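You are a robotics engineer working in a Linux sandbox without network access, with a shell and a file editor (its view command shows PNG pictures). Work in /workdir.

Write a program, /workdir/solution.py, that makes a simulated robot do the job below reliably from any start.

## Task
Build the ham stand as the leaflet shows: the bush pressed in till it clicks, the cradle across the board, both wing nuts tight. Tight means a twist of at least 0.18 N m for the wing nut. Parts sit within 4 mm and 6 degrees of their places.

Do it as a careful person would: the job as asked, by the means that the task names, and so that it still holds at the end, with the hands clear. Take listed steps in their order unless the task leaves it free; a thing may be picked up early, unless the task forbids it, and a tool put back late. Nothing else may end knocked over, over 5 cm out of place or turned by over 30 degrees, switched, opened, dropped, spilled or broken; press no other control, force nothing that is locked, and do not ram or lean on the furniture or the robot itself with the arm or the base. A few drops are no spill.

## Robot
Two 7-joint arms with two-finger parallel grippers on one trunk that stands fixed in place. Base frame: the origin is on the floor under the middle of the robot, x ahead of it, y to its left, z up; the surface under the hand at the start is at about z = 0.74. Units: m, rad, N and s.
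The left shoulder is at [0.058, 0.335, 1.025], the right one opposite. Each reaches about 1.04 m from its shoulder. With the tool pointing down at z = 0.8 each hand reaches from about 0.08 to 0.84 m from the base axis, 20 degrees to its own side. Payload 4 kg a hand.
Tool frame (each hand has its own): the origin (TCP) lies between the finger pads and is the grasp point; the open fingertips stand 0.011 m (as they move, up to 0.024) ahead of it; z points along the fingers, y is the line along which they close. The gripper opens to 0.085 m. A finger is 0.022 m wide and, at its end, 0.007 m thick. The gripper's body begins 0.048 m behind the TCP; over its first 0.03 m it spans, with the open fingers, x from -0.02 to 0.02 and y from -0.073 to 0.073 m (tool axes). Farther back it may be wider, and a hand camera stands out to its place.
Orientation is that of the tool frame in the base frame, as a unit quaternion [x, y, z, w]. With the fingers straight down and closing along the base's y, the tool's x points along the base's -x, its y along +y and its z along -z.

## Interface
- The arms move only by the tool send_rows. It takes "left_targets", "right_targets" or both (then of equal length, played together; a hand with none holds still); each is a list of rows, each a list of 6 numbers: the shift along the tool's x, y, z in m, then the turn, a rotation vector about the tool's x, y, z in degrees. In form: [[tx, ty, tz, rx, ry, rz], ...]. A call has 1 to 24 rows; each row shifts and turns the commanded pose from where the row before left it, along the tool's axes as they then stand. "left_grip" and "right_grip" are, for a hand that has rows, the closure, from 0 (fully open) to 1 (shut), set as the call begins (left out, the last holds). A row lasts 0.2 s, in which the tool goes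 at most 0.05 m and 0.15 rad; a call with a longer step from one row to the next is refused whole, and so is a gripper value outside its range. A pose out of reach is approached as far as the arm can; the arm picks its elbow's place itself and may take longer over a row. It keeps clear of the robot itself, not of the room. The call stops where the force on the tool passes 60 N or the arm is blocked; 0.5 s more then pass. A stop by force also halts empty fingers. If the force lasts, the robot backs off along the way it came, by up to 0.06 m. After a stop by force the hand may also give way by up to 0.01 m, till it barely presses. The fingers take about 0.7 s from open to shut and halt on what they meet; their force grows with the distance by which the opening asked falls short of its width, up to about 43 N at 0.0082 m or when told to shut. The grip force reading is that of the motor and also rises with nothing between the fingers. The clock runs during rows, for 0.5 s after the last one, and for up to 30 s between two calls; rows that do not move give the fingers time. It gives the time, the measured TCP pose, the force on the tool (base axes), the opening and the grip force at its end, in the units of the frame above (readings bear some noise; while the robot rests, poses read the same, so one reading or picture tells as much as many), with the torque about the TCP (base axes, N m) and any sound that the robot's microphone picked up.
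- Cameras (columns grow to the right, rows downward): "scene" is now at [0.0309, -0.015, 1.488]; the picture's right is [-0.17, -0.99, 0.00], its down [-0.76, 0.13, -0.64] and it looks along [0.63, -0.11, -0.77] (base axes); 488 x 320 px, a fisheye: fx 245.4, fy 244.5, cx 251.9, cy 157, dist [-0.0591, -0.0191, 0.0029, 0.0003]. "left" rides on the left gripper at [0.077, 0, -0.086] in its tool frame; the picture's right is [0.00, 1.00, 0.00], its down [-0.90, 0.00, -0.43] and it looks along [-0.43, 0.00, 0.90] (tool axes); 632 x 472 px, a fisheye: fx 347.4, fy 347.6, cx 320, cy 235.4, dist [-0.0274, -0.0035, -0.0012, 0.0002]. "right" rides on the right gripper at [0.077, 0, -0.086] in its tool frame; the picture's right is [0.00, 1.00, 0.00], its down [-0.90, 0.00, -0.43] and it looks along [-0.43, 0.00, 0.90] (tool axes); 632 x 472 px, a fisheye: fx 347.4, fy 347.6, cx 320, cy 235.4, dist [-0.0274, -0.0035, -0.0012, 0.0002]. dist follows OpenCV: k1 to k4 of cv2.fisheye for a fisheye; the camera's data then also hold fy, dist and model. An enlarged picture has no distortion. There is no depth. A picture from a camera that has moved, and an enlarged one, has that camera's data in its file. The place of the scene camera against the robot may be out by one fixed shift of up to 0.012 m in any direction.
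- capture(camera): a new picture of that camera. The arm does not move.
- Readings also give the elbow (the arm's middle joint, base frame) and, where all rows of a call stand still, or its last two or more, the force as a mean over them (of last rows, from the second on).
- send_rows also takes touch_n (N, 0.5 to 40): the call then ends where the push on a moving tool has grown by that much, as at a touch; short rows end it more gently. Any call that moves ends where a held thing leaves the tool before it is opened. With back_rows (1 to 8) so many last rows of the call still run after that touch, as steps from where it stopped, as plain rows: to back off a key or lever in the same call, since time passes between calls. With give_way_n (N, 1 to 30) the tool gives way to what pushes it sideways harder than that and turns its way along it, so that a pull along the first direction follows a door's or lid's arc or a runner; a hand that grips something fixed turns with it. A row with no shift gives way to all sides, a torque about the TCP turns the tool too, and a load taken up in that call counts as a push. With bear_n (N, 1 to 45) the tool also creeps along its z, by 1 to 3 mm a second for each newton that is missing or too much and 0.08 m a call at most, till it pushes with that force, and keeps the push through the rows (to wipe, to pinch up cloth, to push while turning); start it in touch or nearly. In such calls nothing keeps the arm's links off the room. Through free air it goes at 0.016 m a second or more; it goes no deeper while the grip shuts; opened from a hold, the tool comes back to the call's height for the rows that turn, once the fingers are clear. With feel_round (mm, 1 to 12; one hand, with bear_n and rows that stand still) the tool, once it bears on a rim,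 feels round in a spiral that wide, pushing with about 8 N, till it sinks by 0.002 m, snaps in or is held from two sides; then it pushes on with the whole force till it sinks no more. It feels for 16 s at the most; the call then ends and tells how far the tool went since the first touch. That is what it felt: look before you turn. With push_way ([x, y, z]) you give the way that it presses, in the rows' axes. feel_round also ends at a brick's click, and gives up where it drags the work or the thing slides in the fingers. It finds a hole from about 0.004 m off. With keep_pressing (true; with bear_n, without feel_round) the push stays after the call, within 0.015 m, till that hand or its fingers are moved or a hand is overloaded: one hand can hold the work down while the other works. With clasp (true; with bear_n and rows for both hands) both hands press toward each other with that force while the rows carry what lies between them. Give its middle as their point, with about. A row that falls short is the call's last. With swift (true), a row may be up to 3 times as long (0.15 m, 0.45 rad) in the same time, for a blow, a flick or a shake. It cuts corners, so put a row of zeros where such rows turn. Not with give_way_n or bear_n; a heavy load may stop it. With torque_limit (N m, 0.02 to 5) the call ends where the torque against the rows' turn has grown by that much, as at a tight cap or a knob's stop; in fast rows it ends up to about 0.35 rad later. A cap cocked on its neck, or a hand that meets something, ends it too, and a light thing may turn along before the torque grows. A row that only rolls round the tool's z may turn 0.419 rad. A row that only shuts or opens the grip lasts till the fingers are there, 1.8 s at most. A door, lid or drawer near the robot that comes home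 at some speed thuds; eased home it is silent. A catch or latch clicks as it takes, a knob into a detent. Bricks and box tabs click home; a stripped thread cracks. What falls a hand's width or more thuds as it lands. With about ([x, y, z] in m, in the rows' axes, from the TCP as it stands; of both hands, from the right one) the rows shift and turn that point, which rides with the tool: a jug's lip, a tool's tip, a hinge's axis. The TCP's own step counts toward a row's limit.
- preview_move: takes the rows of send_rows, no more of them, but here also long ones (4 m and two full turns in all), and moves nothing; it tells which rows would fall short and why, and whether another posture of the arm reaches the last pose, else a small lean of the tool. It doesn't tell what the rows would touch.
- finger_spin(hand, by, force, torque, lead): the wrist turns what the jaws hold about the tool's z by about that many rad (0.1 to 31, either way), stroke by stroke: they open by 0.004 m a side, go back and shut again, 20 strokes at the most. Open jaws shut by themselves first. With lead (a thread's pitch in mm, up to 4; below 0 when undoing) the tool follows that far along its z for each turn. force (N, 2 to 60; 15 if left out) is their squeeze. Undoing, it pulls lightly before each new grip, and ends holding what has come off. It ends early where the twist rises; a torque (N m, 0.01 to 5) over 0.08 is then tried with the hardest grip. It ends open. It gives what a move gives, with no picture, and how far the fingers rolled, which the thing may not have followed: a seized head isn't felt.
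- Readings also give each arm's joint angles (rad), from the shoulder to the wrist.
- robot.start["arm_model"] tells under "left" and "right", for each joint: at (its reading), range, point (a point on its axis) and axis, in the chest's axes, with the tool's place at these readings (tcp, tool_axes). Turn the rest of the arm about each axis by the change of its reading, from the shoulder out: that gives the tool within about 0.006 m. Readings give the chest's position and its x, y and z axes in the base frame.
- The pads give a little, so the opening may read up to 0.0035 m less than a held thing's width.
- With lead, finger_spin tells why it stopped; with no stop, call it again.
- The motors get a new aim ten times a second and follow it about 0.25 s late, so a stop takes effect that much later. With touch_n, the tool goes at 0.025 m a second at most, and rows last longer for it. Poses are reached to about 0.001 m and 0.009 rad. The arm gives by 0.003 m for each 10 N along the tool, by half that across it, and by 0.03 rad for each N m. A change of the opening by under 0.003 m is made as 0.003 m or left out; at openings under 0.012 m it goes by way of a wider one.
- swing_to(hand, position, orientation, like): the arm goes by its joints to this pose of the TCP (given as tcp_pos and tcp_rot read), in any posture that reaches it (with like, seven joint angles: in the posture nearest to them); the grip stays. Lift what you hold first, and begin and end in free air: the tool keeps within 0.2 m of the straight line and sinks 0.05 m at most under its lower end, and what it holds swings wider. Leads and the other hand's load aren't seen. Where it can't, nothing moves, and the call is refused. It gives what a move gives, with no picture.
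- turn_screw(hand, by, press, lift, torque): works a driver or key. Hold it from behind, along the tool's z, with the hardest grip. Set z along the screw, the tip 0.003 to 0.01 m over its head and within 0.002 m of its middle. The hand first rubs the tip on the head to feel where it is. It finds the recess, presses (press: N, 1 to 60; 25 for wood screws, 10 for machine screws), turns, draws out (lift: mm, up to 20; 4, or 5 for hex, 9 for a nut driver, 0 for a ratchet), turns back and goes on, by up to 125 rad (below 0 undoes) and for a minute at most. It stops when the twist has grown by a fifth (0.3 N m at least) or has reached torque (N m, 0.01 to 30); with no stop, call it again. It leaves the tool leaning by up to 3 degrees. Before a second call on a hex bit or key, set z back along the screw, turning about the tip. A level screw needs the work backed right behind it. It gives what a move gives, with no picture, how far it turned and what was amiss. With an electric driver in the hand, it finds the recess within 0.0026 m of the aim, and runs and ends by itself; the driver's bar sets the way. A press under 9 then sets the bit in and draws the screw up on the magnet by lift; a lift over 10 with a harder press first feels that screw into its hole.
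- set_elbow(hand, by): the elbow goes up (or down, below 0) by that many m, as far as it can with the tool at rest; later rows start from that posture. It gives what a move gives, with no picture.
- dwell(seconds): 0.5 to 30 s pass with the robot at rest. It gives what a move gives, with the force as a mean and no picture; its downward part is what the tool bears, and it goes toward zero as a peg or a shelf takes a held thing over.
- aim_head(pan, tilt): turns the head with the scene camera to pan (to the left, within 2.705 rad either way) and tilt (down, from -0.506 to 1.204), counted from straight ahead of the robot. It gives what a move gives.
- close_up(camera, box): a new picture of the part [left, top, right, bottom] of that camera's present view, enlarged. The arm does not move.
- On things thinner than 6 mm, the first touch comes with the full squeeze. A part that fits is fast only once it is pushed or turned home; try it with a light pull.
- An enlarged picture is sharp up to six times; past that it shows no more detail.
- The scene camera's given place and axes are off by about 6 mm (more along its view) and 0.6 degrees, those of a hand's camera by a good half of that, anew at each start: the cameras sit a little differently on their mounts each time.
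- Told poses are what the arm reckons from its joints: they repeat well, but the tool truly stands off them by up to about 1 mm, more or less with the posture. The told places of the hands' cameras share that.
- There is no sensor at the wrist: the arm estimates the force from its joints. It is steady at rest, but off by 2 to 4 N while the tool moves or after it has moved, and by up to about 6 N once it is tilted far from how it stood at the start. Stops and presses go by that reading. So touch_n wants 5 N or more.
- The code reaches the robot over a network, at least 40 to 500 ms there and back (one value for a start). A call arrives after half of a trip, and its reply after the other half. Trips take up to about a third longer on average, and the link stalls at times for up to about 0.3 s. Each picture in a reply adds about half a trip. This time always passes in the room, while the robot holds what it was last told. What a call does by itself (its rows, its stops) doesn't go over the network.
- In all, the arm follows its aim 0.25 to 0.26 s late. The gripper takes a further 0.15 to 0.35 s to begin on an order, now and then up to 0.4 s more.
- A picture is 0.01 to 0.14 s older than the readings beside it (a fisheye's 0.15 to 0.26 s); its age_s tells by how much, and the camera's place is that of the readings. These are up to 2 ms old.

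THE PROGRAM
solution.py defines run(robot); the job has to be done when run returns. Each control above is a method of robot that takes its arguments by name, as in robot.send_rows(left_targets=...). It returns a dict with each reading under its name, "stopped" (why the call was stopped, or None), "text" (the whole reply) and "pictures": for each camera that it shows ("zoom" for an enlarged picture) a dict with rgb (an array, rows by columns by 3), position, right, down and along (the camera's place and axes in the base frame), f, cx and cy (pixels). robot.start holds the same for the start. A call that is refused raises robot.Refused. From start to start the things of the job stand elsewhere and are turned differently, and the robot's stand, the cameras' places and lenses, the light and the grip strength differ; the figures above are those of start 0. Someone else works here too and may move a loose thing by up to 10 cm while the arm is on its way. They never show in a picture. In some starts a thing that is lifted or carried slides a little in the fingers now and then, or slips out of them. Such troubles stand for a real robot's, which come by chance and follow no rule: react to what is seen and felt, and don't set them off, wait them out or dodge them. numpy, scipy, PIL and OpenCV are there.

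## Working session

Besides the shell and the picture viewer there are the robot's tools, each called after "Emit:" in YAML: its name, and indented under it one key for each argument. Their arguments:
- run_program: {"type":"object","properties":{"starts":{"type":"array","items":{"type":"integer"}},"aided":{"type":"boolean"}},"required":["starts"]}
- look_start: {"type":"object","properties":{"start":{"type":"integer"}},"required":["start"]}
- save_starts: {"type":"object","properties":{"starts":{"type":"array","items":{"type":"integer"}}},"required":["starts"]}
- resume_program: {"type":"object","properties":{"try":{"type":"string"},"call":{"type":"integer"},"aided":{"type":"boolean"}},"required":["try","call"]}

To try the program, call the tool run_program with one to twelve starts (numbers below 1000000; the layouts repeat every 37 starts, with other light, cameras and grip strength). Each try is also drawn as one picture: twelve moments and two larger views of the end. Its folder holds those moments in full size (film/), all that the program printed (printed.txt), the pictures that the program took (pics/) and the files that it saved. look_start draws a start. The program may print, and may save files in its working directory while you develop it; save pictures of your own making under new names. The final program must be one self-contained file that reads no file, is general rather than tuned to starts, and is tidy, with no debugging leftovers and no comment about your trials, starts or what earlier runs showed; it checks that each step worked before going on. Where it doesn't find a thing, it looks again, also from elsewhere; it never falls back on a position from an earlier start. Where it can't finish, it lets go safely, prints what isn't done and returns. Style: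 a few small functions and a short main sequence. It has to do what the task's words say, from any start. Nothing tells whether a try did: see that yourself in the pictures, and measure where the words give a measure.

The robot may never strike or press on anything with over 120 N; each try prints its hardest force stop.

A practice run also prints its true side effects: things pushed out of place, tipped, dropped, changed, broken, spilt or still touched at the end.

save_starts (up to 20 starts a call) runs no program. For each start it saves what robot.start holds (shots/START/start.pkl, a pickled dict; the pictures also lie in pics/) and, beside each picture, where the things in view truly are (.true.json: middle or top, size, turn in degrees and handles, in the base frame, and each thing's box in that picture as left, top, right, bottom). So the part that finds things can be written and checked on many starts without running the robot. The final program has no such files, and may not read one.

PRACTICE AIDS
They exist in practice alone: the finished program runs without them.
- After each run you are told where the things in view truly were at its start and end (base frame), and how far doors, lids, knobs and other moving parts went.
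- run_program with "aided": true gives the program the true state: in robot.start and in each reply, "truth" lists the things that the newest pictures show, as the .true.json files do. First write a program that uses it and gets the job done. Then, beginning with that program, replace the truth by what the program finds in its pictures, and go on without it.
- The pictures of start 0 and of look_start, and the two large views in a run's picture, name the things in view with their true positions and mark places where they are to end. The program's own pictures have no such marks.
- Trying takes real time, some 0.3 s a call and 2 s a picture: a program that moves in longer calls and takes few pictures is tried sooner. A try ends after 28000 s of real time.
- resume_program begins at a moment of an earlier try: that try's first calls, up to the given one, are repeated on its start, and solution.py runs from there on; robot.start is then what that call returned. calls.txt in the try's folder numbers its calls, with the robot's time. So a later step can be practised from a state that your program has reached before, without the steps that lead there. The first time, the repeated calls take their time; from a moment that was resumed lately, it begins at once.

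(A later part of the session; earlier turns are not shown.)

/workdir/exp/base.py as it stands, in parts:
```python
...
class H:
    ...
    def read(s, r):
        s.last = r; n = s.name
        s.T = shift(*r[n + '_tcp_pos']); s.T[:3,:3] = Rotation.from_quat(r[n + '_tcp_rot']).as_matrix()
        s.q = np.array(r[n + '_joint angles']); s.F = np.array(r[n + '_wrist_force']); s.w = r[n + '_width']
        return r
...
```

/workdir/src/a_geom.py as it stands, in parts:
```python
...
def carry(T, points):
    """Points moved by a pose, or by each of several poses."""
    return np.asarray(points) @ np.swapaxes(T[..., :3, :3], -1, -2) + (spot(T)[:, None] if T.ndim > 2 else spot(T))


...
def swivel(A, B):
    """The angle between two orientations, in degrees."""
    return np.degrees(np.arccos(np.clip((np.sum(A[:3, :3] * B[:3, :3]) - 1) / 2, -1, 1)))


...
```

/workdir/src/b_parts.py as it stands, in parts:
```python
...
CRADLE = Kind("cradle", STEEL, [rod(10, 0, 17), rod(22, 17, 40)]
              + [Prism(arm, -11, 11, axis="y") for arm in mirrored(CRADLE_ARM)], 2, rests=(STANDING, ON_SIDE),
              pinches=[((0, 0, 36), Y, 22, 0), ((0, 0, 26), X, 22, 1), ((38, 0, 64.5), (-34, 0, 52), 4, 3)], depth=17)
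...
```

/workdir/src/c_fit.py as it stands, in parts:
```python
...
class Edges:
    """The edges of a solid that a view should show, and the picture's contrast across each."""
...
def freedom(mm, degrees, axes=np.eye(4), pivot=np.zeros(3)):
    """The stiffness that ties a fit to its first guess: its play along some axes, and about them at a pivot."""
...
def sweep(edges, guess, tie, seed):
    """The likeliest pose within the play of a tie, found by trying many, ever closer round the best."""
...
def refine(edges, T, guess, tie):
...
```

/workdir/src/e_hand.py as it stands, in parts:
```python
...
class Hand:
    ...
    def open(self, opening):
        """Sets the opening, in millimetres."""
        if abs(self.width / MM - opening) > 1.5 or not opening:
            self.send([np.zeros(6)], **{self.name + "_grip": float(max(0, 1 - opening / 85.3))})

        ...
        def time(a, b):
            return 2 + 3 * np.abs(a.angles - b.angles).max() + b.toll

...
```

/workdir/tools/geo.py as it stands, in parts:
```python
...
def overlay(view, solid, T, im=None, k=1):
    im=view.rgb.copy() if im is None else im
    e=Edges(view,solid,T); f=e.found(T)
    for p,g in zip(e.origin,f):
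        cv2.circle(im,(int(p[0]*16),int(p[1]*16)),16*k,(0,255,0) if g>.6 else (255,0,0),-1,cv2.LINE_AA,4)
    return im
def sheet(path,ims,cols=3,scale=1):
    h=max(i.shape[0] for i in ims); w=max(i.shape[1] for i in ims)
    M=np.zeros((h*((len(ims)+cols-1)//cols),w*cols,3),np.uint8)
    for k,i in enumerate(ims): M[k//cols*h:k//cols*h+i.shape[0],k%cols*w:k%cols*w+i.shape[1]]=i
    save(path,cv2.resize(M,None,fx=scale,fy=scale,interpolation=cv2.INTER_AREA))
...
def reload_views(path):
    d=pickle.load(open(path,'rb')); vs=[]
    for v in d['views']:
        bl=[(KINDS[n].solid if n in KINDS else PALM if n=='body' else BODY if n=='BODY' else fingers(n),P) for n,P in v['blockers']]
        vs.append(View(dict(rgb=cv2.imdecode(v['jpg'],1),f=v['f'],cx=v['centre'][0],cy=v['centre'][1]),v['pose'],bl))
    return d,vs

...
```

```bash
cd /workdir; cat > /tmp/c1.py <<'E'
exec(open('/workdir/tools/geo.py').read())
ims=[]
for n in (58,60):
  d,vs=reload_views('/workdir/runs/032_start9/v%03d.pkl'%n); g=d['guess']; piv=g[:3,:3]@CRADLE.solid.middle
  for mm,deg,tr in ((4,8,3),((4,4,7),12,3),((4,4,7),12,8),((5,5,8),16,8)):
    t0=time.time(); r=[]
    tie=freedom(mm,deg,pivot=piv); first=[Edges(v,CRADLE.solid,g) for v in vs]
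    for seed in range(10):
        T=sweep(first,g,tie,seed); f=refine([Edges(v,CRADLE.solid,T) for v in vs],T,g,tie); r.append(f)
    b=max(r,key=lambda f:f.evidence)
    print(n,mm,deg,np.round([f.match for f in r],2),carry(b.pose,CRADLE.solid.middle)*1000,swivel(b.pose,g),'%.2f'%((time.time()-t0)/10))
  ims.append(overlay(vs[0],CRADLE.solid,b.pose))
sheet('/workdir/view/a.png',ims,2,0.8)
E
python3 /tmp/c1.py
```

```text
58 4 8 [0.61 0.62 0.62 0.61 0.61 0.62 0.61 0.64 0.61 0.51] [ 602.082 -414.222  756.784] 17.34212496605771 0.04
58 (4, 4, 7) 12 [0.62 0.62 0.59 0.6  0.61 0.59 0.63 0.62 0.62 0.51] [ 602.063 -414.139  757.211] 17.87448435161482 0.03
58 (4, 4, 7) 12 [0.62 0.62 0.59 0.6  0.61 0.59 0.63 0.62 0.62 0.51] [ 602.063 -414.139  757.211] 17.87448435161482 0.03
58 (5, 5, 8) 16 [0.5  0.61 0.6  0.56 0.6  0.61 0.56 0.62 0.62 0.56] [ 601.534 -414.873  751.457] 18.33737235304689 0.03
60 4 8 [0.59 0.56 0.56 0.56 0.55 0.57 0.65 0.62 0.62 0.61] [ 599.881 -415.613  754.094] 22.892616380280277 0.04
60 (4, 4, 7) 12 [0.63 0.6  0.59 0.63 0.52 0.57 0.61 0.63 0.62 0.6 ] [ 601.848 -414.646  752.55 ] 17.5335188404902 0.03
60 (4, 4, 7) 12 [0.63 0.6  0.59 0.63 0.52 0.57 0.61 0.63 0.62 0.6 ] [ 601.848 -414.646  752.55 ] 17.5335188404902 0.03
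60 (5, 5, 8) 16 [0.65 0.6  0.64 0.81 0.51 0.62 0.59 0.63 0.65 0.65] [ 599.274 -415.976  751.663] 25.976158156354654 0.03
```

View /workdir/view/a.png

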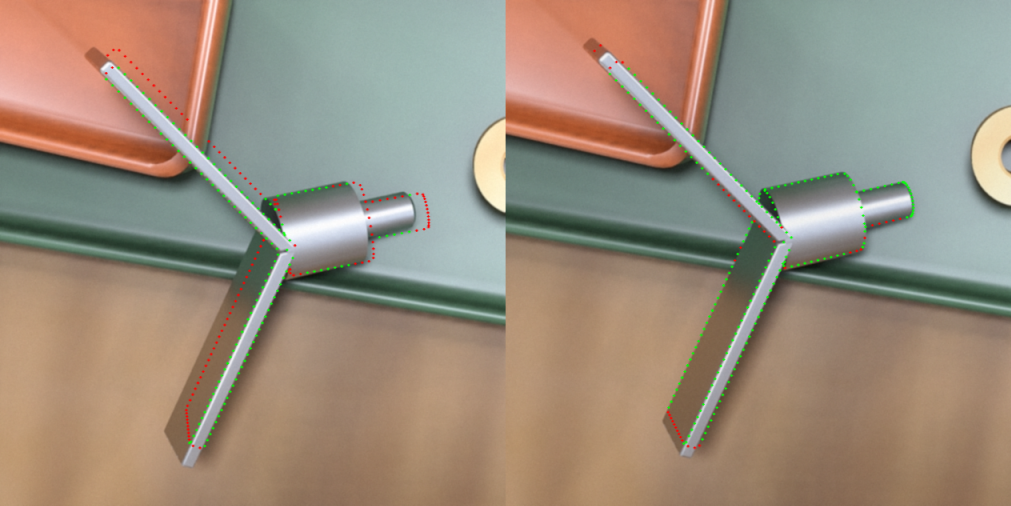

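```bash
cd /workdir && wc -l src/*.py && cat src/a_geom.py src/b_parts.py
```

```text
  216 src/a_geom.py
  159 src/b_parts.py
  257 src/c_fit.py
   85 src/d_arm.py
  318 src/e_hand.py
   84 src/f_plan.py
   53 src/g_bench.py
  389 src/h_skills.py
  119 src/i_survey.py
   67 src/j_main.py
 1747 total
"""Builds the ham stand of the leaflet with two arms.

Every part is a small solid model. The hand cameras find a part by matching the model's edges,
once before it is taken and again in the fingers, and each fit is felt and then looked at.
Lengths are metres, except in the part drawings, which are millimetres.
"""
import heapq
from collections import namedtuple
from functools import cached_property, lru_cache
from itertools import product

import cv2
import numpy as np
from scipy import ndimage
from scipy.spatial.transform import Rotation

MM = 0.001
UP = np.array([0.0, 0.0, 1.0])
inv, norm = np.linalg.inv, np.linalg.norm


# ---------------------------------------------------------------- poses

def shift(x=0.0, y=0.0, z=0.0):
    T = np.eye(4)
    T[:3, 3] = x, y, z
    return T


def turn(axis, degrees):
    """A rotation about 'x', 'y', 'z' or a vector."""
    axis = np.eye(3)["xyz".index(axis)] if isinstance(axis, str) else axis / norm(axis)
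    return twist(np.r_[0, 0, 0, axis * np.radians(degrees)])


def twist(six):
    T = shift(*six[:3])
    T[:3, :3] = cv2.Rodrigues(np.array(six[3:], float))[0]
    return T


def untwist(T):
    return np.r_[T[:3, 3], Rotation.from_matrix(T[:3, :3]).as_rotvec()]


def carry(T, points):
    """Points moved by a pose, or by each of several poses."""
    return np.asarray(points) @ np.swapaxes(T[..., :3, :3], -1, -2) + (spot(T)[:, None] if T.ndim > 2 else spot(T))


def spot(T):
    return T[..., :3, 3]


def at(point, T):
    """The orientation of T at another point."""
    moved = T.copy()
    moved[:3, 3] = point
    return moved


def raised(T, height):
    return shift(z=height) @ T


def angle(a, b):
    return np.degrees(np.arccos(np.clip(a @ b / norm(a) / norm(b), -1, 1)))


def swivel(A, B):
    """The angle between two orientations, in degrees."""
    return np.degrees(np.arccos(np.clip((np.sum(A[:3, :3] * B[:3, :3]) - 1) / 2, -1, 1)))


def between(A, B, part):
    return at(spot(A) + part * (spot(B) - spot(A)), A @ twist(part * untwist(inv(A) @ B)))


def levelled(T, rest):
    """The orientation nearest to T's in which a thing lies the same way up as in a rest."""
    up = T[:3, :3] @ rest[2, :3]
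    return at(spot(T), turn(np.cross(up, UP) + 1e-12, angle(up, UP)) @ T)


def thinned(rows, count):
    return rows[np.linspace(0, len(rows) - 1, count).astype(int)]


def heading(vector):
    return np.degrees(np.arctan2(vector[1], vector[0]))


# ---------------------------------------------------------------- solids

class Prism:
    """A convex outline drawn out along an axis, added to a solid or cut from it."""

    def __init__(self, outline, low, high, axis="z", cut=False, taper=1.0):
        outline = np.array(outline, float)
        middle = outline.mean(0)
        order = {"z": [0, 1, 2], "x": [2, 0, 1], "y": [0, 2, 1]}[axis]
        ends = [(outline, low), (middle + (outline - middle) * taper, high)]
        self.rings = [np.c_[ring, np.full(len(ring), level)][:, order] * MM for ring, level in ends]
        a, b = self.rings
        along = np.eye(3)["xyz".index(axis)]
        normals = np.vstack([np.cross(np.roll(a, -1, 0) - a, b - a), along, along])
        anchors = np.vstack([a, a[0], b[0]])
        outward = np.sign(np.sum(normals * (anchors - np.vstack([a, b]).mean(0)), 1))
        self.normals = normals * (outward / norm(normals, axis=1))[:, None]
        self.offsets = np.sum(self.normals * anchors, 1)
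        self.bounds = np.vstack([a, b]).min(0), np.vstack([a, b]).max(0)
        self.cut = cut

    def holds(self, points):
        near = np.all((points >= self.bounds[0]) & (points <= self.bounds[1]), 1)
        near[near] = np.all(points[near] @ self.normals.T <= self.offsets, 1)
        return near

    def lines(self):
        """Each edge as its two ends and, where it only is a facet of a round face, that face's normal."""
        a, b = self.rings
        for i in range(len(a)):
            yield a[i - 1], a[i], np.zeros(3)
            yield b[i - 1], b[i], np.zeros(3)
            before, after = self.normals[(i - 1) % len(a)], self.normals[i]
            yield a[i], b[i], (before + after) / 2 if angle(before, after) < 20 else np.zeros(3)


def box(x, y, low, high, middle=(0, 0), corner=0, **more):
    arc = np.radians(np.linspace(0, 90, 7) if corner else [45])
    outline = [(middle[0] + sx * (x / 2 - corner) + corner * np.cos(a + k * np.pi / 2),
                middle[1] + sy * (y / 2 - corner) + corner * np.sin(a + k * np.pi / 2))
               for k, (sx, sy) in enumerate([(1, 1), (-1, 1), (-1, -1), (1, -1)]) for a in arc]
    return Prism(outline, low, high, **more)


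def rod(diameter, low, high, middle=(0, 0), **more):
    a = np.radians(np.arange(0, 360, 12))
    return Prism(np.c_[np.cos(a), np.sin(a)] * diameter / 2 + middle, low, high, **more)


def bore(diameter, mouth, low, high):
    """A hole with both mouths chamfered."""
    depth = (mouth - diameter) / 2
    return [rod(diameter, low - 1, high + 1, cut=True),
            rod(mouth, high + 0.01, high - depth, cut=True, taper=diameter / mouth),
            rod(mouth, low - 0.01, low + depth, cut=True, taper=diameter / mouth)]


def mirrored(outline):
    return [outline, [(-a, b) for a, b in outline]]


class Solid:
    """Prisms joined and cut in their order, with points strewn along the edges that result.

    The edges of a rounded solid only show where they are its outline.
    """

    def __init__(self, prisms, spacing, rounded=False):
        self.prisms, self.rounded = prisms, rounded
        rows = []
        for prism in prisms:
            for a, b, normal in prism.lines():
                count = max(1, round(norm(b - a) / (spacing * MM)))
                rows += [(a + (b - a) * (i + 0.5) / count, (b - a) / norm(b - a), normal) for i in range(count)]
        points, tangents, normals = (np.array(column) for column in zip(*rows))
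        u = np.cross(tangents, [0.31, 0.53, 0.79])
        u /= norm(u, axis=1)[:, None]
        ring = np.radians(np.arange(2, 360, 5))[:, None, None]
        around = points + 0.1 * MM * (np.cos(ring) * u + np.sin(ring) * np.cross(tangents, u))
        filled = self.holds(around).sum(0)
        on_skin = (filled > 4) & (filled < 68)
        keep = on_skin & (normals.any(1) | (np.abs(filled - 36) > 7))
        self.points, self.tangents, self.normals = points[keep], tangents[keep], normals[keep]
        self.low, self.high = self.points.min(0), self.points.max(0)
        self.middle, self.size = (self.low + self.high) / 2, norm(self.high - self.low)

    def holds(self, points):
        flat = points.reshape(-1, 3)
        inside = np.zeros(len(flat), bool)
        for prism in self.prisms:
            inside[prism.holds(flat)] = not prism.cut
        return inside.reshape(points.shape[:-1])

    @cached_property
    def skin(self):
        return self.strewn(max(1.5 * MM, self.size / 200))

    def strewn(self, step):
        """Points all over the surface, at most a step apart."""
        ticks = [np.linspace(a + 1e-5, b - 1e-5, int((b - a) / step) + 2) for a, b in zip(self.low, self.high)]
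        grid = np.stack(np.meshgrid(*ticks, indexing="ij"), -1)
        inside = self.holds(grid)
        return np.vstack([grid[inside & ~ndimage.binary_erosion(inside)], self.points])

    def hides(self, points, eye):
        """Which points the solid hides from the eye, all in its own frame."""
        way = (eye - points) / norm(eye - points, axis=1)[:, None]
        with np.errstate(divide="ignore", invalid="ignore"):
            ends = np.sort([(self.low - points) / way, (self.high - points) / way], 0)
        first, last = np.maximum(ends[0].max(1), 0), np.minimum(ends[1].min(1), norm(eye - points, axis=1))
        hidden = first < last
        steps = first[hidden] + 0.5 * MM + np.linspace(0, 1, 40)[:, None] ** 1.5 * (last - first)[hidden]
        hidden[hidden] = self.holds(points[hidden] + steps[..., None] * way[hidden]).any(0)
        return hidden

    def seen_from(self, eye):
        """The points and tangents of the edges and outlines that show from the eye, in its own frame."""
        way = (eye - self.points) / norm(eye - self.points, axis=1)[:, None]
        across = norm(np.cross(way, self.tangents), axis=1)
        keep = (np.abs(np.sum(way * self.normals, 1)) <= 0.105 * across) & (across > 0.3)
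        if self.rounded:
            keep &= self.normals.any(1) | ~self.holds(self.points - 0.5 * MM * way)
        keep[keep] = ~self.hides(self.points[keep] + 0.15 * MM * self.normals[keep], eye)
        return self.points[keep], self.tangents[keep]


# ---------------------------------------------------------------- the gripper's shape

def fingertip(width):
    """How far the fingertips stand ahead of the TCP at an opening."""
    return -0.033 + np.sqrt(0.057 ** 2 - (width / 2 - 0.006) ** 2)


@lru_cache(None)
def fingers(opening):
    """The fingers' outer bounds, in the tool frame, at an opening in millimetres."""
    tip, inner = fingertip(opening * MM) / MM, opening / 2
    pads = [box(22, thick, low, high, (0, side * (inner + thick / 2)))
            for thick, low, high in ((7, tip - 10, tip), (15, tip - 38, tip - 10)) for side in (1, -1)]
    link = [(inner, tip - 38), (inner + 22, tip - 38), (inner + 36, -60), (0.3 * inner + 4, -60)]
    return Solid(pads + [Prism(outline, -19, 19, "x") for outline in mirrored(link)], 4)


def pad_sides(opening):
    """The narrow sides of the two pads that face the hand's camera."""
    tip, inner = fingertip(opening * MM) / MM, opening / 2 + 1.64 - 0.0057 * opening
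    return Solid([box(0.4, 4.94, tip - 38.7, tip - 5.25, (10.8, side * (inner + 2.47))) for side in (1, -1)], 1)


PALM = Solid([box(40, 146, -78, -56)], 30)
BODY = Solid([box(40, 146, -78, -48), rod(76, -140, -78), rod(94, -360, -140), box(55, 30, -120, -80, (67.5, 0)),
              box(50, 100, -175, -145, (55, 0))], 30)
BODY_SKIN = BODY.points[::3]


# ---------------------------------------------------------------- the parts

FIRM = [(0, 8), (0, 14)]
FINE = [(side, bite) for side in (-6, 0, 6) for bite in (2.5, 4.5, 7, 11)]
STANDING, UPSIDE_DOWN = np.eye(4), turn("x", 180)
ON_SIDE, ON_BACK, ON_FRONT = turn("x", 90), turn("y", -90), turn("y", 90)


class Kind:
    """A sort of thing: its shape, the turns that leave it the same, the ways it can lie and be pinched.

    A pinch is a point, the line along which the jaws close, the width there and how little it is liked.
    A hold is where that point comes on the pads: how far to the side and how far behind the tips.
    The depth is how far the part slides to reach its seat, and the lean how far the hand may well tilt for that.
    """

    def __init__(self, name, tint, prisms, spacing, fold=2, flips=False, rests=(STANDING,), pinches=(), holds=FINE,
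                 depth=0, rise=20, lean=30, rounded=False, threaded=False):
        self.name, self.tint, self.solid, self.lean = name, tint, Solid(prisms, spacing, rounded), lean
        self.pinches, self.holds, self.depth, self.fold, self.flips = pinches, holds, depth * MM, fold, flips
        self.rise = self.depth + rise * MM
        flip = shift(*self.solid.middle) @ UPSIDE_DOWN @ shift(*-self.solid.middle)
        self.twins = np.array([turn("z", 360 * k / fold) @ side for k in range(fold)
                               for side in [STANDING, flip][:1 + flips]])
        self.rests = [self.laid(rest) for rest in rests]
        self.seatings = np.array([turn("z", yaw) for yaw in range(0, 360, 30)]) if threaded else self.twins

    def laid(self, rest):
        """The pose in which the part lies that way round with its middle over the origin."""
        x, y, _ = carry(rest, self.solid.middle)
        return shift(-x, -y, -carry(rest, self.solid.points)[:, 2].min()) @ rest

    def lays(self, step):
        """For each rest, every way to lie in it over the origin, turned in steps of so many degrees."""
        spans = [360 / self.fold if abs(rest[2, 2]) > 0.9 else 180 if self.flips else 360 for rest in self.rests]
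        return [np.array([turn("z", yaw) @ rest for yaw in np.arange(0, span, step)]) for rest, span in zip(self.rests, spans)]

    def levelled(self, T):
        """The poses nearest to T in which the part lies in each of its rests, its middle kept; the nearest first."""
        poses = [levelled(T @ shift(*self.solid.middle), rest @ twin) @ shift(*-self.solid.middle)
                 for rest, twin in product(self.rests, self.twins)]
        return sorted(poses, key=lambda pose: swivel(pose, T))

    def lookalikes(self, T):
        """The pose and those, rocked, turned over or end for end, in which the part could lie there as well."""
        poses = [T]
        for flip in (STANDING, turn("x", 180), turn("y", 180), turn("z", 180)):
            turned = T @ shift(*self.solid.middle) @ flip @ shift(*-self.solid.middle)
            for other in self.levelled(turned):
                if swivel(other, turned) < 40 and all(self.skew(other, pose) > 25 for pose in poses):
                    poses.append(other)
        return poses

    def top(self, T):
        """Some points on the faces that lie uppermost in a pose."""
        points = carry(T, thinned(self.solid.skin[:-len(self.solid.points)], 300))
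        return thinned(points[~self.solid.holds(carry(inv(T), points + 2 * MM * UP))
                              & (points[:, 2] > points[:, 2].min() + MM)], 24)

    def skew(self, A, B):
        """The angle between two poses of the part, as far as it shows."""
        return angle(A[:3, 2], B[:3, 2]) if self.fold > 2 and not self.flips else min(swivel(A @ S, B) for S in self.twins)

    @cached_property
    def grips(self):
        """The ways to hold the part: tool poses in its frame, the widths held and how little each is liked."""
        found, points = [], self.solid.strewn(4 * MM)
        for point, line, width, dislike in self.pinches:
            line = np.array(line) / norm(line)
            square = Rotation.align_vectors([line], [[0, 1, 0]])[0].as_rotvec()
            for roll, flip, (side, bite) in product(range(0, 360, 15), (0, 180), self.holds):
                G = shift(*np.array(point) * MM) @ twist(np.r_[0, 0, 0, square]) @ turn("y", roll) @ turn("z", flip)
                G = G @ shift(side * MM, 0, bite * MM - fingertip(width * MM))
                if pinchable(carry(inv(G), points), width):
                    found.append((G, width, dislike + abs(side) / 12 + 3 / bite))
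        return [np.array(column) for column in zip(*found)]


def opening_for(width):
    return min(width + 9, 85)


def pinchable(points, width):
    """Whether both pads meet some points, given in the tool frame, at a width at which nothing else does."""
    aside, behind = 11 - np.abs(points[:, 0]) / MM, (fingertip(width * MM) - points[:, 2]) / MM
    held = points[(aside > 0) & (behind > 4) & (aside + behind > 7), 1] / MM
    return min(held.max(initial=0), -held.min(initial=0)) > width / 2 - 1.2 and not any(
        shape.holds(points).any() for shape in (fingers(width + 1), fingers(opening_for(width)), BODY))


X, Y, Z = np.eye(3)
WOOD, CLAY, BRASS = (0, 0.45, -0.45, 0.1), (0.3, 1, -0.6, 0.1), (-0.05, 0.5, -3, -0.5)
STEEL, PAPER, GREEN = (-0.08, 0.08, -0.12, 0.15), (-0.1, 0.2, -0.3, 0.15), (-0.7, -0.05, -0.5, 0.1)
WING = [(6, 1.8), (14.8, 5.3), (18.8, 11.8), (17.9, 19.6), (12.2, 19.5), (6, 10)]
CRADLE_ARM = [(0, 42), (51.8, 76), (54, 72.6), (0, 37.2)]

BOARD = Kind("board", WOOD, [box(150, 380, -27, 0), box(60, 90, -6.5, 0.01, (0, 10), cut=True),
                       rod(17.4, -19, 0.01, (0, -125), cut=True)]
             + [box(17.3, 37.3, -17.3, 0.01, (x, 135), cut=True) for x in (-42, 42)], 3, fold=1)
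TRAY = Kind("tray", GREEN, [box(329.5, 224.5, 0, 12, corner=16), box(323, 218, 12.01, 4.2, corner=13, cut=True, taper=0.98)], 6)
LEAFLET = Kind("leaflet", PAPER, [Prism([(-96, 0), (-92, 0), (42, 265), (38, 265)], -210, 210, "y")], 8, fold=1)
HOLDER = Kind("holder", WOOD, [rod(26, 0, 18), rod(11.6, 1, 18.01, cut=True)], 2, fold=12)
DISH = Kind("dish", CLAY, [box(55.6, 85.4, 0.3, 19.6, corner=7.7), box(49.9, 79.6, 5, 19.61, corner=6, cut=True)], 2,
            pinches=[((0, 0, 16), X, 56, 0), ((0, 20, 16), X, 56, 1), ((0, 41.3, 16), Y, 3, 3)], depth=6.5, rounded=True)
BUSH = Kind("bush", BRASS, [rod(16, 0, 14), rod(30, 14, 23), *bore(10.6, 12.85, 0, 23)], 2, fold=12,
            rests=(STANDING, UPSIDE_DOWN, ON_SIDE), pinches=[((0, 0, 19.5), X, 30, 0), ((0, 0, 5), X, 16, 1)], depth=14)
CRADLE = Kind("cradle", STEEL, [rod(10, 0, 17), rod(22, 17, 40)]
              + [Prism(arm, -11, 11, axis="y") for arm in mirrored(CRADLE_ARM)], 2, rests=(STANDING, ON_SIDE),
              pinches=[((0, 0, 36), Y, 22, 0), ((0, 0, 26), X, 22, 1), ((38, 0, 64.5), (-34, 0, 52), 4, 3)], depth=17)
UPRIGHT = Kind("upright", WOOD, [box(16, 36, 0, 16), box(16, 56, 16, 156), rod(6, 156, 230.8, (-3, 0)), rod(6, 230.8, 232, (-3, 0), taper=0.6),
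                           box(6.02, 13.5, 96, 156.01, (5, 0), cut=True)], 3, fold=1,
               rests=(STANDING, ON_BACK, ON_FRONT), holds=FIRM, depth=16, lean=60,
               pinches=[((x, 0, z), Y, 56, abs(z - 90) / 40) for x in (0, 4, -4) for z in (70, 100, 130)]
               + [((0, y, z), X, 16, abs(z - 90) / 40) for y in (-12, 12) for z in (80, 110, 140)])
BRACE = Kind("brace", WOOD, [box(79, 12, 0, 58)], 2, flips=True, rests=(STANDING, ON_SIDE), depth=60, rise=88, lean=22,
             pinches=[((0, 0, 50), Y, 12, 0), ((0, 0, 40), X, 79, 1), ((0, 0, 29), Z, 58, 1)], holds=FINE)
SADDLE = Kind("saddle", WOOD, [box(120, 50, 0, 26), Prism([(-27.52, 26.01), (0, 10), (27.52, 26.01)], -25.01, 25.01, "y", cut=True)]
              + [rod(7.4, -0.01, 26.01, (x, 0), cut=True) for x in (-45, 45)], 2,
              pinches=[((0, 0, 9), Y, 50, 0), ((20, 0, 17), Y, 50, 1)], depth=76)
SLEEVE = Kind("sleeve", STEEL, [rod(15, 0, 30), *bore(6.9, 8.6, 0, 30)], 1.5, fold=12, flips=True, rests=(STANDING, ON_SIDE),
              pinches=[((0, 0, 22), X, 15, 0), ((0, 0, 15), X, 15, 0.5), ((4.5, 0, 15), Z, 30, 2)], depth=50)
BAR = Kind("bar", STEEL, [box(120, 22, 0, 8)] + [rod(7.8, -0.01, 8.01, (x, 0), cut=True) for x in (-45, 45)], 2, flips=True,
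           pinches=[((0, 0, 4), Y, 22, 0), ((22, 0, 4), Y, 22, 1)], depth=20)
NUT = Kind("wing nut", BRASS, [rod(15, 0, 11)] + [Prism(wing, -1.9, 1.9, axis="y") for wing in mirrored(WING)]
           + bore(6.6, 8.4, 0, 11), 1, rests=(STANDING, ON_SIDE @ turn("z", 17), ON_SIDE @ turn("z", -17)),
           pinches=[((0, 0, 8), Y, 15, 0), ((0, 0, 9), Z, 19, 2), ((0, 4.5, 5.5), Z, 11, 2)]
           + [((0, 0, 15), (1, y, 0), 37, 1) for y in (0.3, -0.3)],
           holds=list(product((-7, 0, 7), (2.5, 5, 8.2))), depth=6.2, rise=26, lean=60, threaded=True)
```

```bash
cd /workdir && cat src/c_fit.py src/d_arm.py
```

```text
# ---------------------------------------------------------------- pictures

def sectors(directions):
    """Which of eight ways each line runs."""
    return np.round(np.arctan2(directions[:, 1], directions[:, 0]) * 8 / np.pi).astype(int) % 8


def edge_layers(dx, dy):
    """Where a picture with these gradients has a crisp edge (0 to 1), for each of the eight ways."""
    xx, xy, yy = (np.einsum("ijk,ijk->ij", a, b) for a, b in ((dx, dx), (dx, dy), (dy, dy)))
    ways = np.arange(8, dtype=np.float32) * np.pi / 8
    along = [np.sqrt(np.abs(xx * c * c + xy * (2 * c * s) + yy * s * s)) for c, s in zip(np.cos(ways), np.sin(ways))]
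    slopes = [np.maximum(along[k - 4] - along[k], 0) for k in range(8)]
    crisp = [np.maximum(slope - 0.7 * cv2.blur(slope, (7, 7)), 0) for slope in slopes]
    return [cv2.dilate(slope / (slope + 0.2), np.ones((3, 3), np.uint8)) for slope in crisp]


def hidden(points, eye, shapes):
    """Which points are hidden from the eye by some solids at their poses."""
    gone = np.zeros(len(points), bool)
    for solid, T in shapes:
        gone[~gone] = solid.hides(carry(inv(T), points[~gone]), carry(inv(T), eye))
    return gone


class View:
    """An enlarged picture, with the pose of its camera and the solids that may stand in the way."""

    def __init__(self, picture, pose, blockers=()):
        self.rgb, self.f = picture["rgb"], picture["f"]
        self.centre = np.array([picture["cx"], picture["cy"]])
        self.pose, self.blockers = pose, list(blockers)
        self.tone = cv2.GaussianBlur(np.sqrt(self.rgb.astype(np.float32) + 8), (0, 0), 1.0)

    @lru_cache(12)
    def layers(self, shrink):
        """The edges of each direction in a shrunken copy."""
        dy, dx = np.gradient(cv2.resize(self.tone, None, fx=shrink, fy=shrink, interpolation=cv2.INTER_AREA), axis=(0, 1))
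        return np.array([cv2.blur(layer, (3, 3)) for layer in edge_layers(dx, dy)])

    def pixels(self, points):
        local = carry(inv(self.pose), points)
        return self.f * local[..., :2] / np.maximum(local[..., 2:], 0.01) + self.centre

    def shows(self, pixels, margin=3):
        return np.all((pixels > margin) & (pixels < np.array(self.rgb.shape[1::-1]) - 1 - margin), -1)

    def sample(self, image, pixels):
        pixels = pixels.astype(np.float32)
        return cv2.remap(image, pixels[..., 0], pixels[..., 1], cv2.INTER_LINEAR, borderMode=cv2.BORDER_REPLICATE)

    def tint(self, kind, T):
        """How well the top of a thing at a pose shows in its own tint (0 to 1)."""
        return tinted(self.sample(self.tone, self.pixels(kind.top(T))[None]), kind.tint).mean()

    def cover(self, shapes):
        """The part of the picture that some solids take up (0 or 1)."""
        mask = np.zeros(self.rgb.shape[:2], np.float32)
        for solid, T in shapes:
            pixels = self.pixels(carry(T, solid.skin))
            mask[tuple(pixels[self.shows(pixels)].astype(int).T[::-1])] = 1
        return cv2.morphologyEx(mask, cv2.MORPH_CLOSE, np.ones((5, 5), np.uint8))

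    def scale(self, point):
        """Pixels to the metre at a point."""
        return self.f / max(carry(inv(self.pose), point)[2], 0.01)


class Edges:
    """The edges of a solid that a view should show, and the picture's contrast across each."""

    def __init__(self, view, solid, T):
        eye = spot(view.pose)
        points, tangents = solid.seen_from(carry(inv(T), eye))
        keep = view.shows(view.pixels(carry(T, points)))
        self.framed = keep.sum()
        others = [(shape, place) for shape, place in view.blockers
                  if shape is not solid or norm(spot(place) - spot(T)) > solid.size / 4]
        keep[keep] = ~hidden(carry(T, points[keep]), eye, others)
        self.view, self.points = view, points[keep]
        self.scale = view.scale(carry(T, self.points.mean(0) if keep.any() else solid.middle))
        self.origin = view.pixels(carry(T, self.points))
        along = view.pixels(carry(T, self.points + tangents[keep] * MM)) - self.origin
        along /= norm(along, axis=1)[:, None] + 1e-9
        self.across = np.c_[-along[:, 1], along[:, 0]]
        span = min(int(1.5 * MM * self.scale), 50) + 6
        self.steps = np.arange(-span, span + 1.0)
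        self.contrast = self.profile(along) if len(self.points) else np.zeros((0, len(self.steps)))

    def profile(self, along):
        grid = self.origin[:, None] + self.across[:, None] * self.steps[:, None]
        tone = sum(self.view.sample(self.view.tone, grid + k * along[:, None]) for k in (-2, 0, 2)) / 3
        slope = norm(np.gradient(tone, axis=1), axis=2)
        crisp = np.maximum(slope - cv2.blur(slope, (11, 1)), 0)
        return crisp / (crisp + 0.25)

    def scores(self, poses, cell):
        """Roughly how well the picture has the edges where each of many poses puts them."""
        if not len(self.points):
            return np.zeros(len(poses))
        shrink = min(1, 2 ** (np.round(-2 * np.log2(cell * self.scale)) / 2))
        layers = self.view.layers(shrink)
        points, across = thinned(self.points, 100), thinned(self.across, 100)
        pixels = self.view.pixels(carry(poses.astype(np.float32), points.astype(np.float32)))
        column, row = np.clip((pixels + 0.5) * shrink, 0, np.array(layers.shape[:0:-1]) - 1).astype(int).T
        return layers[sectors(across[:, ::-1] * [1, -1])[:, None], row, column].mean(0)

    def offsets(self, T):
        return np.sum((self.view.pixels(carry(T, self.points)) - self.origin) * self.across, 1)

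    def pulls(self, T, width):
        """How far each edge wants to go (m), how surely, and how a shift and turn of T would move it."""
        gaps = self.steps - self.offsets(T)[:, None]
        weight = self.contrast ** 3 * np.exp(-0.5 * (gaps / max(width * self.scale, 1.3)) ** 2)
        total = weight.sum(1) + 1e-9
        world = carry(T, self.points)
        local = carry(inv(self.view.pose), world)
        slope = np.c_[self.across, -np.sum(self.across * local[:, :2], 1) / local[:, 2]] / local[:, 2:]
        slope = slope @ self.view.pose[:3, :3].T * self.view.f / self.scale
        return ((weight * gaps).sum(1) / total / self.scale, total / (total + 0.1),
                np.c_[slope, np.cross(world - spot(T), slope)])

    def found(self, T, width=0.3 * MM):
        """For each edge, how clearly the picture has it where T puts it (0 to 1)."""
        near = np.abs(self.steps - self.offsets(T)[:, None]) <= max(width * self.scale, 1.0)
        return np.minimum((self.contrast * near).max(1, initial=0) * 2, 1)


def freedom(mm, degrees, axes=np.eye(4), pivot=np.zeros(3)):
    """The stiffness that ties a fit to its first guess: its play along some axes, and about them at a pivot."""
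    play = np.r_[np.broadcast_to(mm, 3) * MM, np.radians(np.broadcast_to(degrees, 3))]
    lever = np.eye(6)
    lever[:3, 3:] = np.cross(pivot, np.eye(3))
    lever = np.kron(np.eye(2), axes[:3, :3].T) @ lever
    return lever.T @ np.diag(play ** -2.0) @ lever


Fit = namedtuple("Fit", "pose match evidence")


def nudged(T, six):
    return at(spot(T) + six[:3], twist(six) @ T)


def sweep(edges, guess, tie, seed):
    """The likeliest pose within the play of a tie, found by trying many, ever closer round the best."""
    spread, dice, best = np.linalg.cholesky(inv(tie)), np.random.default_rng(seed), np.zeros((1, 6))
    for scatter, cell, count in ((1, 0.8 * MM, 2500), (0.3, 0.45 * MM, 1200), (0.12, 0.25 * MM, 600)):
        tries = best[dice.integers(len(best), size=count)] + scatter * dice.standard_normal((count, 6))
        moves = tries @ spread.T
        poses = np.tile(guess, (count, 1, 1))
        poses[:, :3, :3] = Rotation.from_rotvec(moves[:, 3:]).as_matrix() @ guess[:3, :3]
        poses[:, :3, 3] += moves[:, :3]
        scores = np.mean([e.scores(poses, cell) for e in edges], 0) - 0.002 * np.sum(tries ** 2, 1)
        best = tries[np.argsort(-scores)[:25]]
    return poses[scores.argmax()]


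def refine(edges, T, guess, tie):
    for width in np.geomspace(0.6 * MM, 0.15 * MM, 8):
        stiffness, force = tie.copy(), -tie @ np.r_[spot(T) - spot(guess), untwist(T @ inv(guess))[3:]]
        for e in edges:
            gap, sure, lever = e.pulls(T, width)
            weight = sure * 12 / max(len(gap), 40) / max(width / 2, 0.15 * MM, 0.5 / e.scale) ** 2
            stiffness += lever.T @ (lever * weight[:, None])
            force += lever.T @ (weight * gap)
        T = nudged(T, np.linalg.solve(stiffness, force))
    found = np.concatenate([e.found(T) for e in edges])
    return Fit(T, found.sum() / max(len(found), 25, 0.25 * sum(e.framed for e in edges)), np.sum(found - 0.4))


def fit(views, solid, guess, tie, tries=3):
    """Slides a solid (or one for each view) till its edges lie on the pictures'.

    Gives its pose, the share of its edges that are found, and how much speaks for it in all.
    """
    def edges(T):
        return [Edges(view, shape, T) for view, shape in zip(views, solid if isinstance(solid, list) else [solid] * 2)]

    first = edges(guess)
    starts = [sweep(first, guess, tie, seed) for seed in range(tries)]
    return max((refine(edges(T), T, guess, tie) for T in starts), key=lambda found: found.evidence)


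# ---------------------------------------------------------------- searching a picture

class Chart:
    """A view seen from straight above, as level slices that tell where it has edges of each direction, or a tint."""

    def __init__(self, view, centre, half, cell):
        self.view, self.centre, self.cell, self.count = view, centre, cell, int(half / cell)
        ticks = np.arange(-self.count, self.count + 1) * cell
        self.grid = centre + np.stack(np.meshgrid(ticks, ticks, 0, indexing="ij"), -1)[:, :, 0]
        self.tone = cv2.GaussianBlur(view.tone, (0, 0), max(0.5 * cell * view.scale(centre), 0.5))

    @lru_cache(20)
    def slice(self, level):
        """The tones at a level, and the edges of each direction."""
        pixels = self.view.pixels(self.grid + level * 2 * self.cell * UP)
        tone, shown = self.view.sample(self.tone, pixels), self.view.shows(pixels)[..., None]
        return tone, edge_layers(*(slope * shown for slope in np.gradient(tone, axis=(0, 1))))

    def marks(self, kind, T):
        """The row, column, level and layer of 90 edges of a thing (layers 0 to 7) and 24 spots on its top (layer 8)."""
        eye = spot(self.view.pose) - self.centre
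        points, tangents = (thinned(column, 90) for column in kind.solid.seen_from(carry(inv(T), eye)))
        points, tangents = carry(T, points), tangents @ T[:3, :3].T
        tangents -= (points - eye) * tangents[:, 2:] / (points - eye)[:, 2:]
        cells = np.round(np.vstack([points, kind.top(T)]) / self.cell / [1, 1, 2]).astype(int)
        return np.c_[cells, np.r_[sectors(tangents), [8] * 24]]

    def scores(self, kind, poses, margin):
        """How well a kind's edges and tint match for each shift of each pose over the chart, short of a margin."""
        size = 2 * (self.count - margin) + 1
        marks = np.array([self.marks(kind, T) for T in poses]) + [margin, margin, 0, 0]
        sums = np.zeros((len(poses), 2, size, size), np.float32)
        for level in np.unique(marks[..., 2]):
            tone, edges = self.slice(level)
            layers = [*edges, tinted(tone, kind.tint)]
            for n, m in np.argwhere(marks[..., 2] == level):
                i, j, _, layer = marks[n, m]
                sums[n, layer // 8] += layers[layer][i:i + size, j:j + size]
        return (edges / 90 * (0.5 + tints / 48) for edges, tints in sums)

    def search(self, kind, poses, count, cover):
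        """The likeliest places on the chart, off a cover, for a thing in any of some poses over the origin."""
        margin = int(norm(carry(poses, kind.solid.points)[..., :2], axis=2).max() / self.cell) + 2
        peaks, chosen, places = [], [], self.grid[margin:-margin, margin:-margin]
        free = 1 - 0.7 * self.view.sample(cover, self.view.pixels(places + carry(poses[0], kind.solid.middle)))
        for T, scores in zip(poses, self.scores(kind, poses, margin)):
            scores *= free
            tops = np.argwhere(scores == cv2.dilate(scores, np.ones((13, 13), np.uint8)))
            for i, j in tops[np.argsort(-scores[tuple(tops.T)])[:count]]:
                peaks.append((scores[i, j], shift(*places[i, j]) @ T))
        for _, T in sorted(peaks, key=lambda peak: -peak[0]):
            middle = carry(T, kind.solid.middle)
            if len(chosen) < count and all(norm(middle - carry(C, kind.solid.middle)) > 6 * self.cell or kind.skew(T, C) > 25
                                           for C in chosen):
                chosen.append(T)
        return chosen


def tinted(tone, tint):
    """How well tones keep to a tint (0 to 1): to bounds on the logarithms of red and of blue over green."""
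    hue = 2 * np.log(tone[..., ::2] / tone[..., 1:2])
    return np.clip(1 + np.minimum(hue - np.float32(tint[::2]), np.float32(tint[1::2]) - hue).min(-1) / 0.08, 0, 1)


def spy(chart, kind, lays, count, play, known=()):
    """The best sightings of a kind on a chart, off some known solids, as their worth (0 to 1) and pose, the best first."""
    view, sightings = chart.view, []
    for guess in [guess for poses in lays for guess in chart.search(kind, poses, count, view.cover(known))]:
        T, match, _ = fit([view], kind.solid, guess, freedom(play, (1, 1, 3), pivot=guess[:3, :3] @ kind.solid.middle), 1)
        sightings.append((match * (0.5 + 0.5 * view.tint(kind, T)), T))
    return sorted(sightings, key=lambda sighting: -sighting[0])


# ---------------------------------------------------------------- arms

def euler_zyz(R):
    tilt = np.arccos(np.clip(R[..., 2, 2], -1, 1))
    return np.stack([np.arctan2(R[..., 1, 2], R[..., 0, 2]), tilt, np.arctan2(R[..., 2, 1], -R[..., 2, 0])], -1)


def wrapped(radians):
    return (radians + np.pi) % (2 * np.pi) - np.pi


class Arm:
    """The kinematics of one arm: where joint angles put the tool, and which angles suit a tool pose."""

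    SWIVELS = np.radians([-50, -25, 0, 25, 50])

    def __init__(self, model, chest):
        self.rest, self.limits = np.array(model["at"]), np.array(model["range"])
        self.points, self.axes = carry(chest, model["point"]), np.array(model["axis"]) @ chest[:3, :3].T
        self.axes /= norm(self.axes, axis=1)[:, None]
        self.tool = shift(*model["tcp"])
        self.tool[:3, :3] = np.array(model["tool_axes"]).T
        self.tool = chest @ self.tool
        self.shoulder = np.r_[self.points[0, :2], self.points[1, 2]]
        ends = np.array([self.points[1], self.points[3], self.points[5], spot(self.tool)])
        links = np.vstack([UP, np.diff(ends, axis=0)])
        self.lengths = norm(links[1:], axis=1)
        self.signs = np.ones(7)
        self.signs[::2] = np.sign(np.sum(links * self.axes[::2], 1))
        self.roll = turn("z", -heading(self.tool_pose(np.zeros((1, 7)))[0, :3, 0]))[:3, :3]

    def tool_pose(self, angles):
        R, p = np.eye(3), np.zeros(3)
        for point, axis, change in zip(self.points, self.axes, (angles - self.rest).T):
            step = Rotation.from_rotvec(change[:, None] * axis).as_matrix()
            R, p = R @ step, p + np.einsum("...ij,...j->...i", R, point - step @ point)
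        T = np.tile(np.eye(4), (len(angles), 1, 1))
        T[:, :3, :3], T[:, :3, 3] = R, p
        return T @ self.tool

    def postures(self, poses):
        """For tool poses (n): joint angles (n, k, 7) with the elbow up, and how awkward each is (inf: impossible).

        It is awkward for a joint to be near its stop, and for the wrist to be near where the other arm waits.
        """
        upper, fore, hand = self.lengths
        way = poses[:, :3, 3] - hand * poses[:, :3, 2] - self.shoulder
        apart = norm(way[:, :2] - [0.34, -2.25 * self.shoulder[1]], axis=1)[:, None]
        span = norm(way, axis=1)[:, None]
        way = (way / span)[:, None]
        bend = np.arccos(np.clip((span ** 2 - upper ** 2 - fore ** 2) / (2 * upper * fore), -1, 1))
        lift = np.arctan2(fore * np.sin(bend), upper + fore * np.cos(bend))[..., None]
        level = np.cross(UP, way)
        level /= norm(level, axis=-1, keepdims=True)
        hinge = np.cos(self.SWIVELS)[:, None] * level + np.sin(self.SWIVELS)[:, None] * np.cross(way, level)
        frames = []
        for tip in (lift, lift - bend[..., None]):
            z = np.cos(tip) * way + np.sin(tip) * np.cross(way, hinge)
            frames.append(np.stack([np.cross(hinge, z), hinge, z], -1))
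        wrist = euler_zyz(np.swapaxes(frames[1], -1, -2) @ poses[:, None, :3, :3] @ self.roll)
        trunk = np.concatenate([euler_zyz(frames[0]), np.broadcast_to(bend[..., None], wrist[..., :1].shape)], -1)
        flipped = wrist * [1, -1, 1] + [np.pi, 0, np.pi]
        angles = wrapped(np.concatenate([np.concatenate([trunk, w], -1) for w in (wrist, flipped)], 1)) * self.signs
        room = np.minimum(angles - self.limits[:, 0], self.limits[:, 1] - angles)
        tight = np.maximum(0, 1 - room / [0.5, 0.5, 0.5, 0.9, 1.2, 0.45, 0.6])
        cost = (3 * tight ** 2).sum(-1) + 0.4 * np.tile(self.SWIVELS, 2) ** 2
        cost += np.maximum(0, 1 - np.abs(angles[..., 5]) / 0.35) + np.maximum(0, 0.36 - apart) * 20
        return angles, np.where(np.all(room > [0.2, 0.1, 0.2, 0.3, 0.3, 0.1, 0.2], -1) & (apart > 0.25), cost, np.inf)

    def posture(self, poses, near):
        """The joint angles for the first of some poses that are most like given ones, and how awkward they get."""
        angles, cost = self.postures(np.array(poses))
        cost = cost.max(0)
        best = np.argmin(np.minimum(cost, 9) + 5 * np.abs(angles[0] - near).sum(1))
        return angles[0, best], cost[best]

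    def choices(self, poses, near):
        """For each way round of the wrist that suits all of some poses: angles for the first and their awkwardness."""
        angles, cost = self.postures(np.array(poses))
        cost = cost.max(0)
        order = cost + 0.2 * np.abs(angles[0] - near).sum(1)
        bests = [half[order[half].argmin()] for half in np.arange(len(cost)).reshape(2, -1)]
        return [(angles[0, k], cost[k]) for k in sorted(bests, key=order.__getitem__) if np.isfinite(cost[k])]
```

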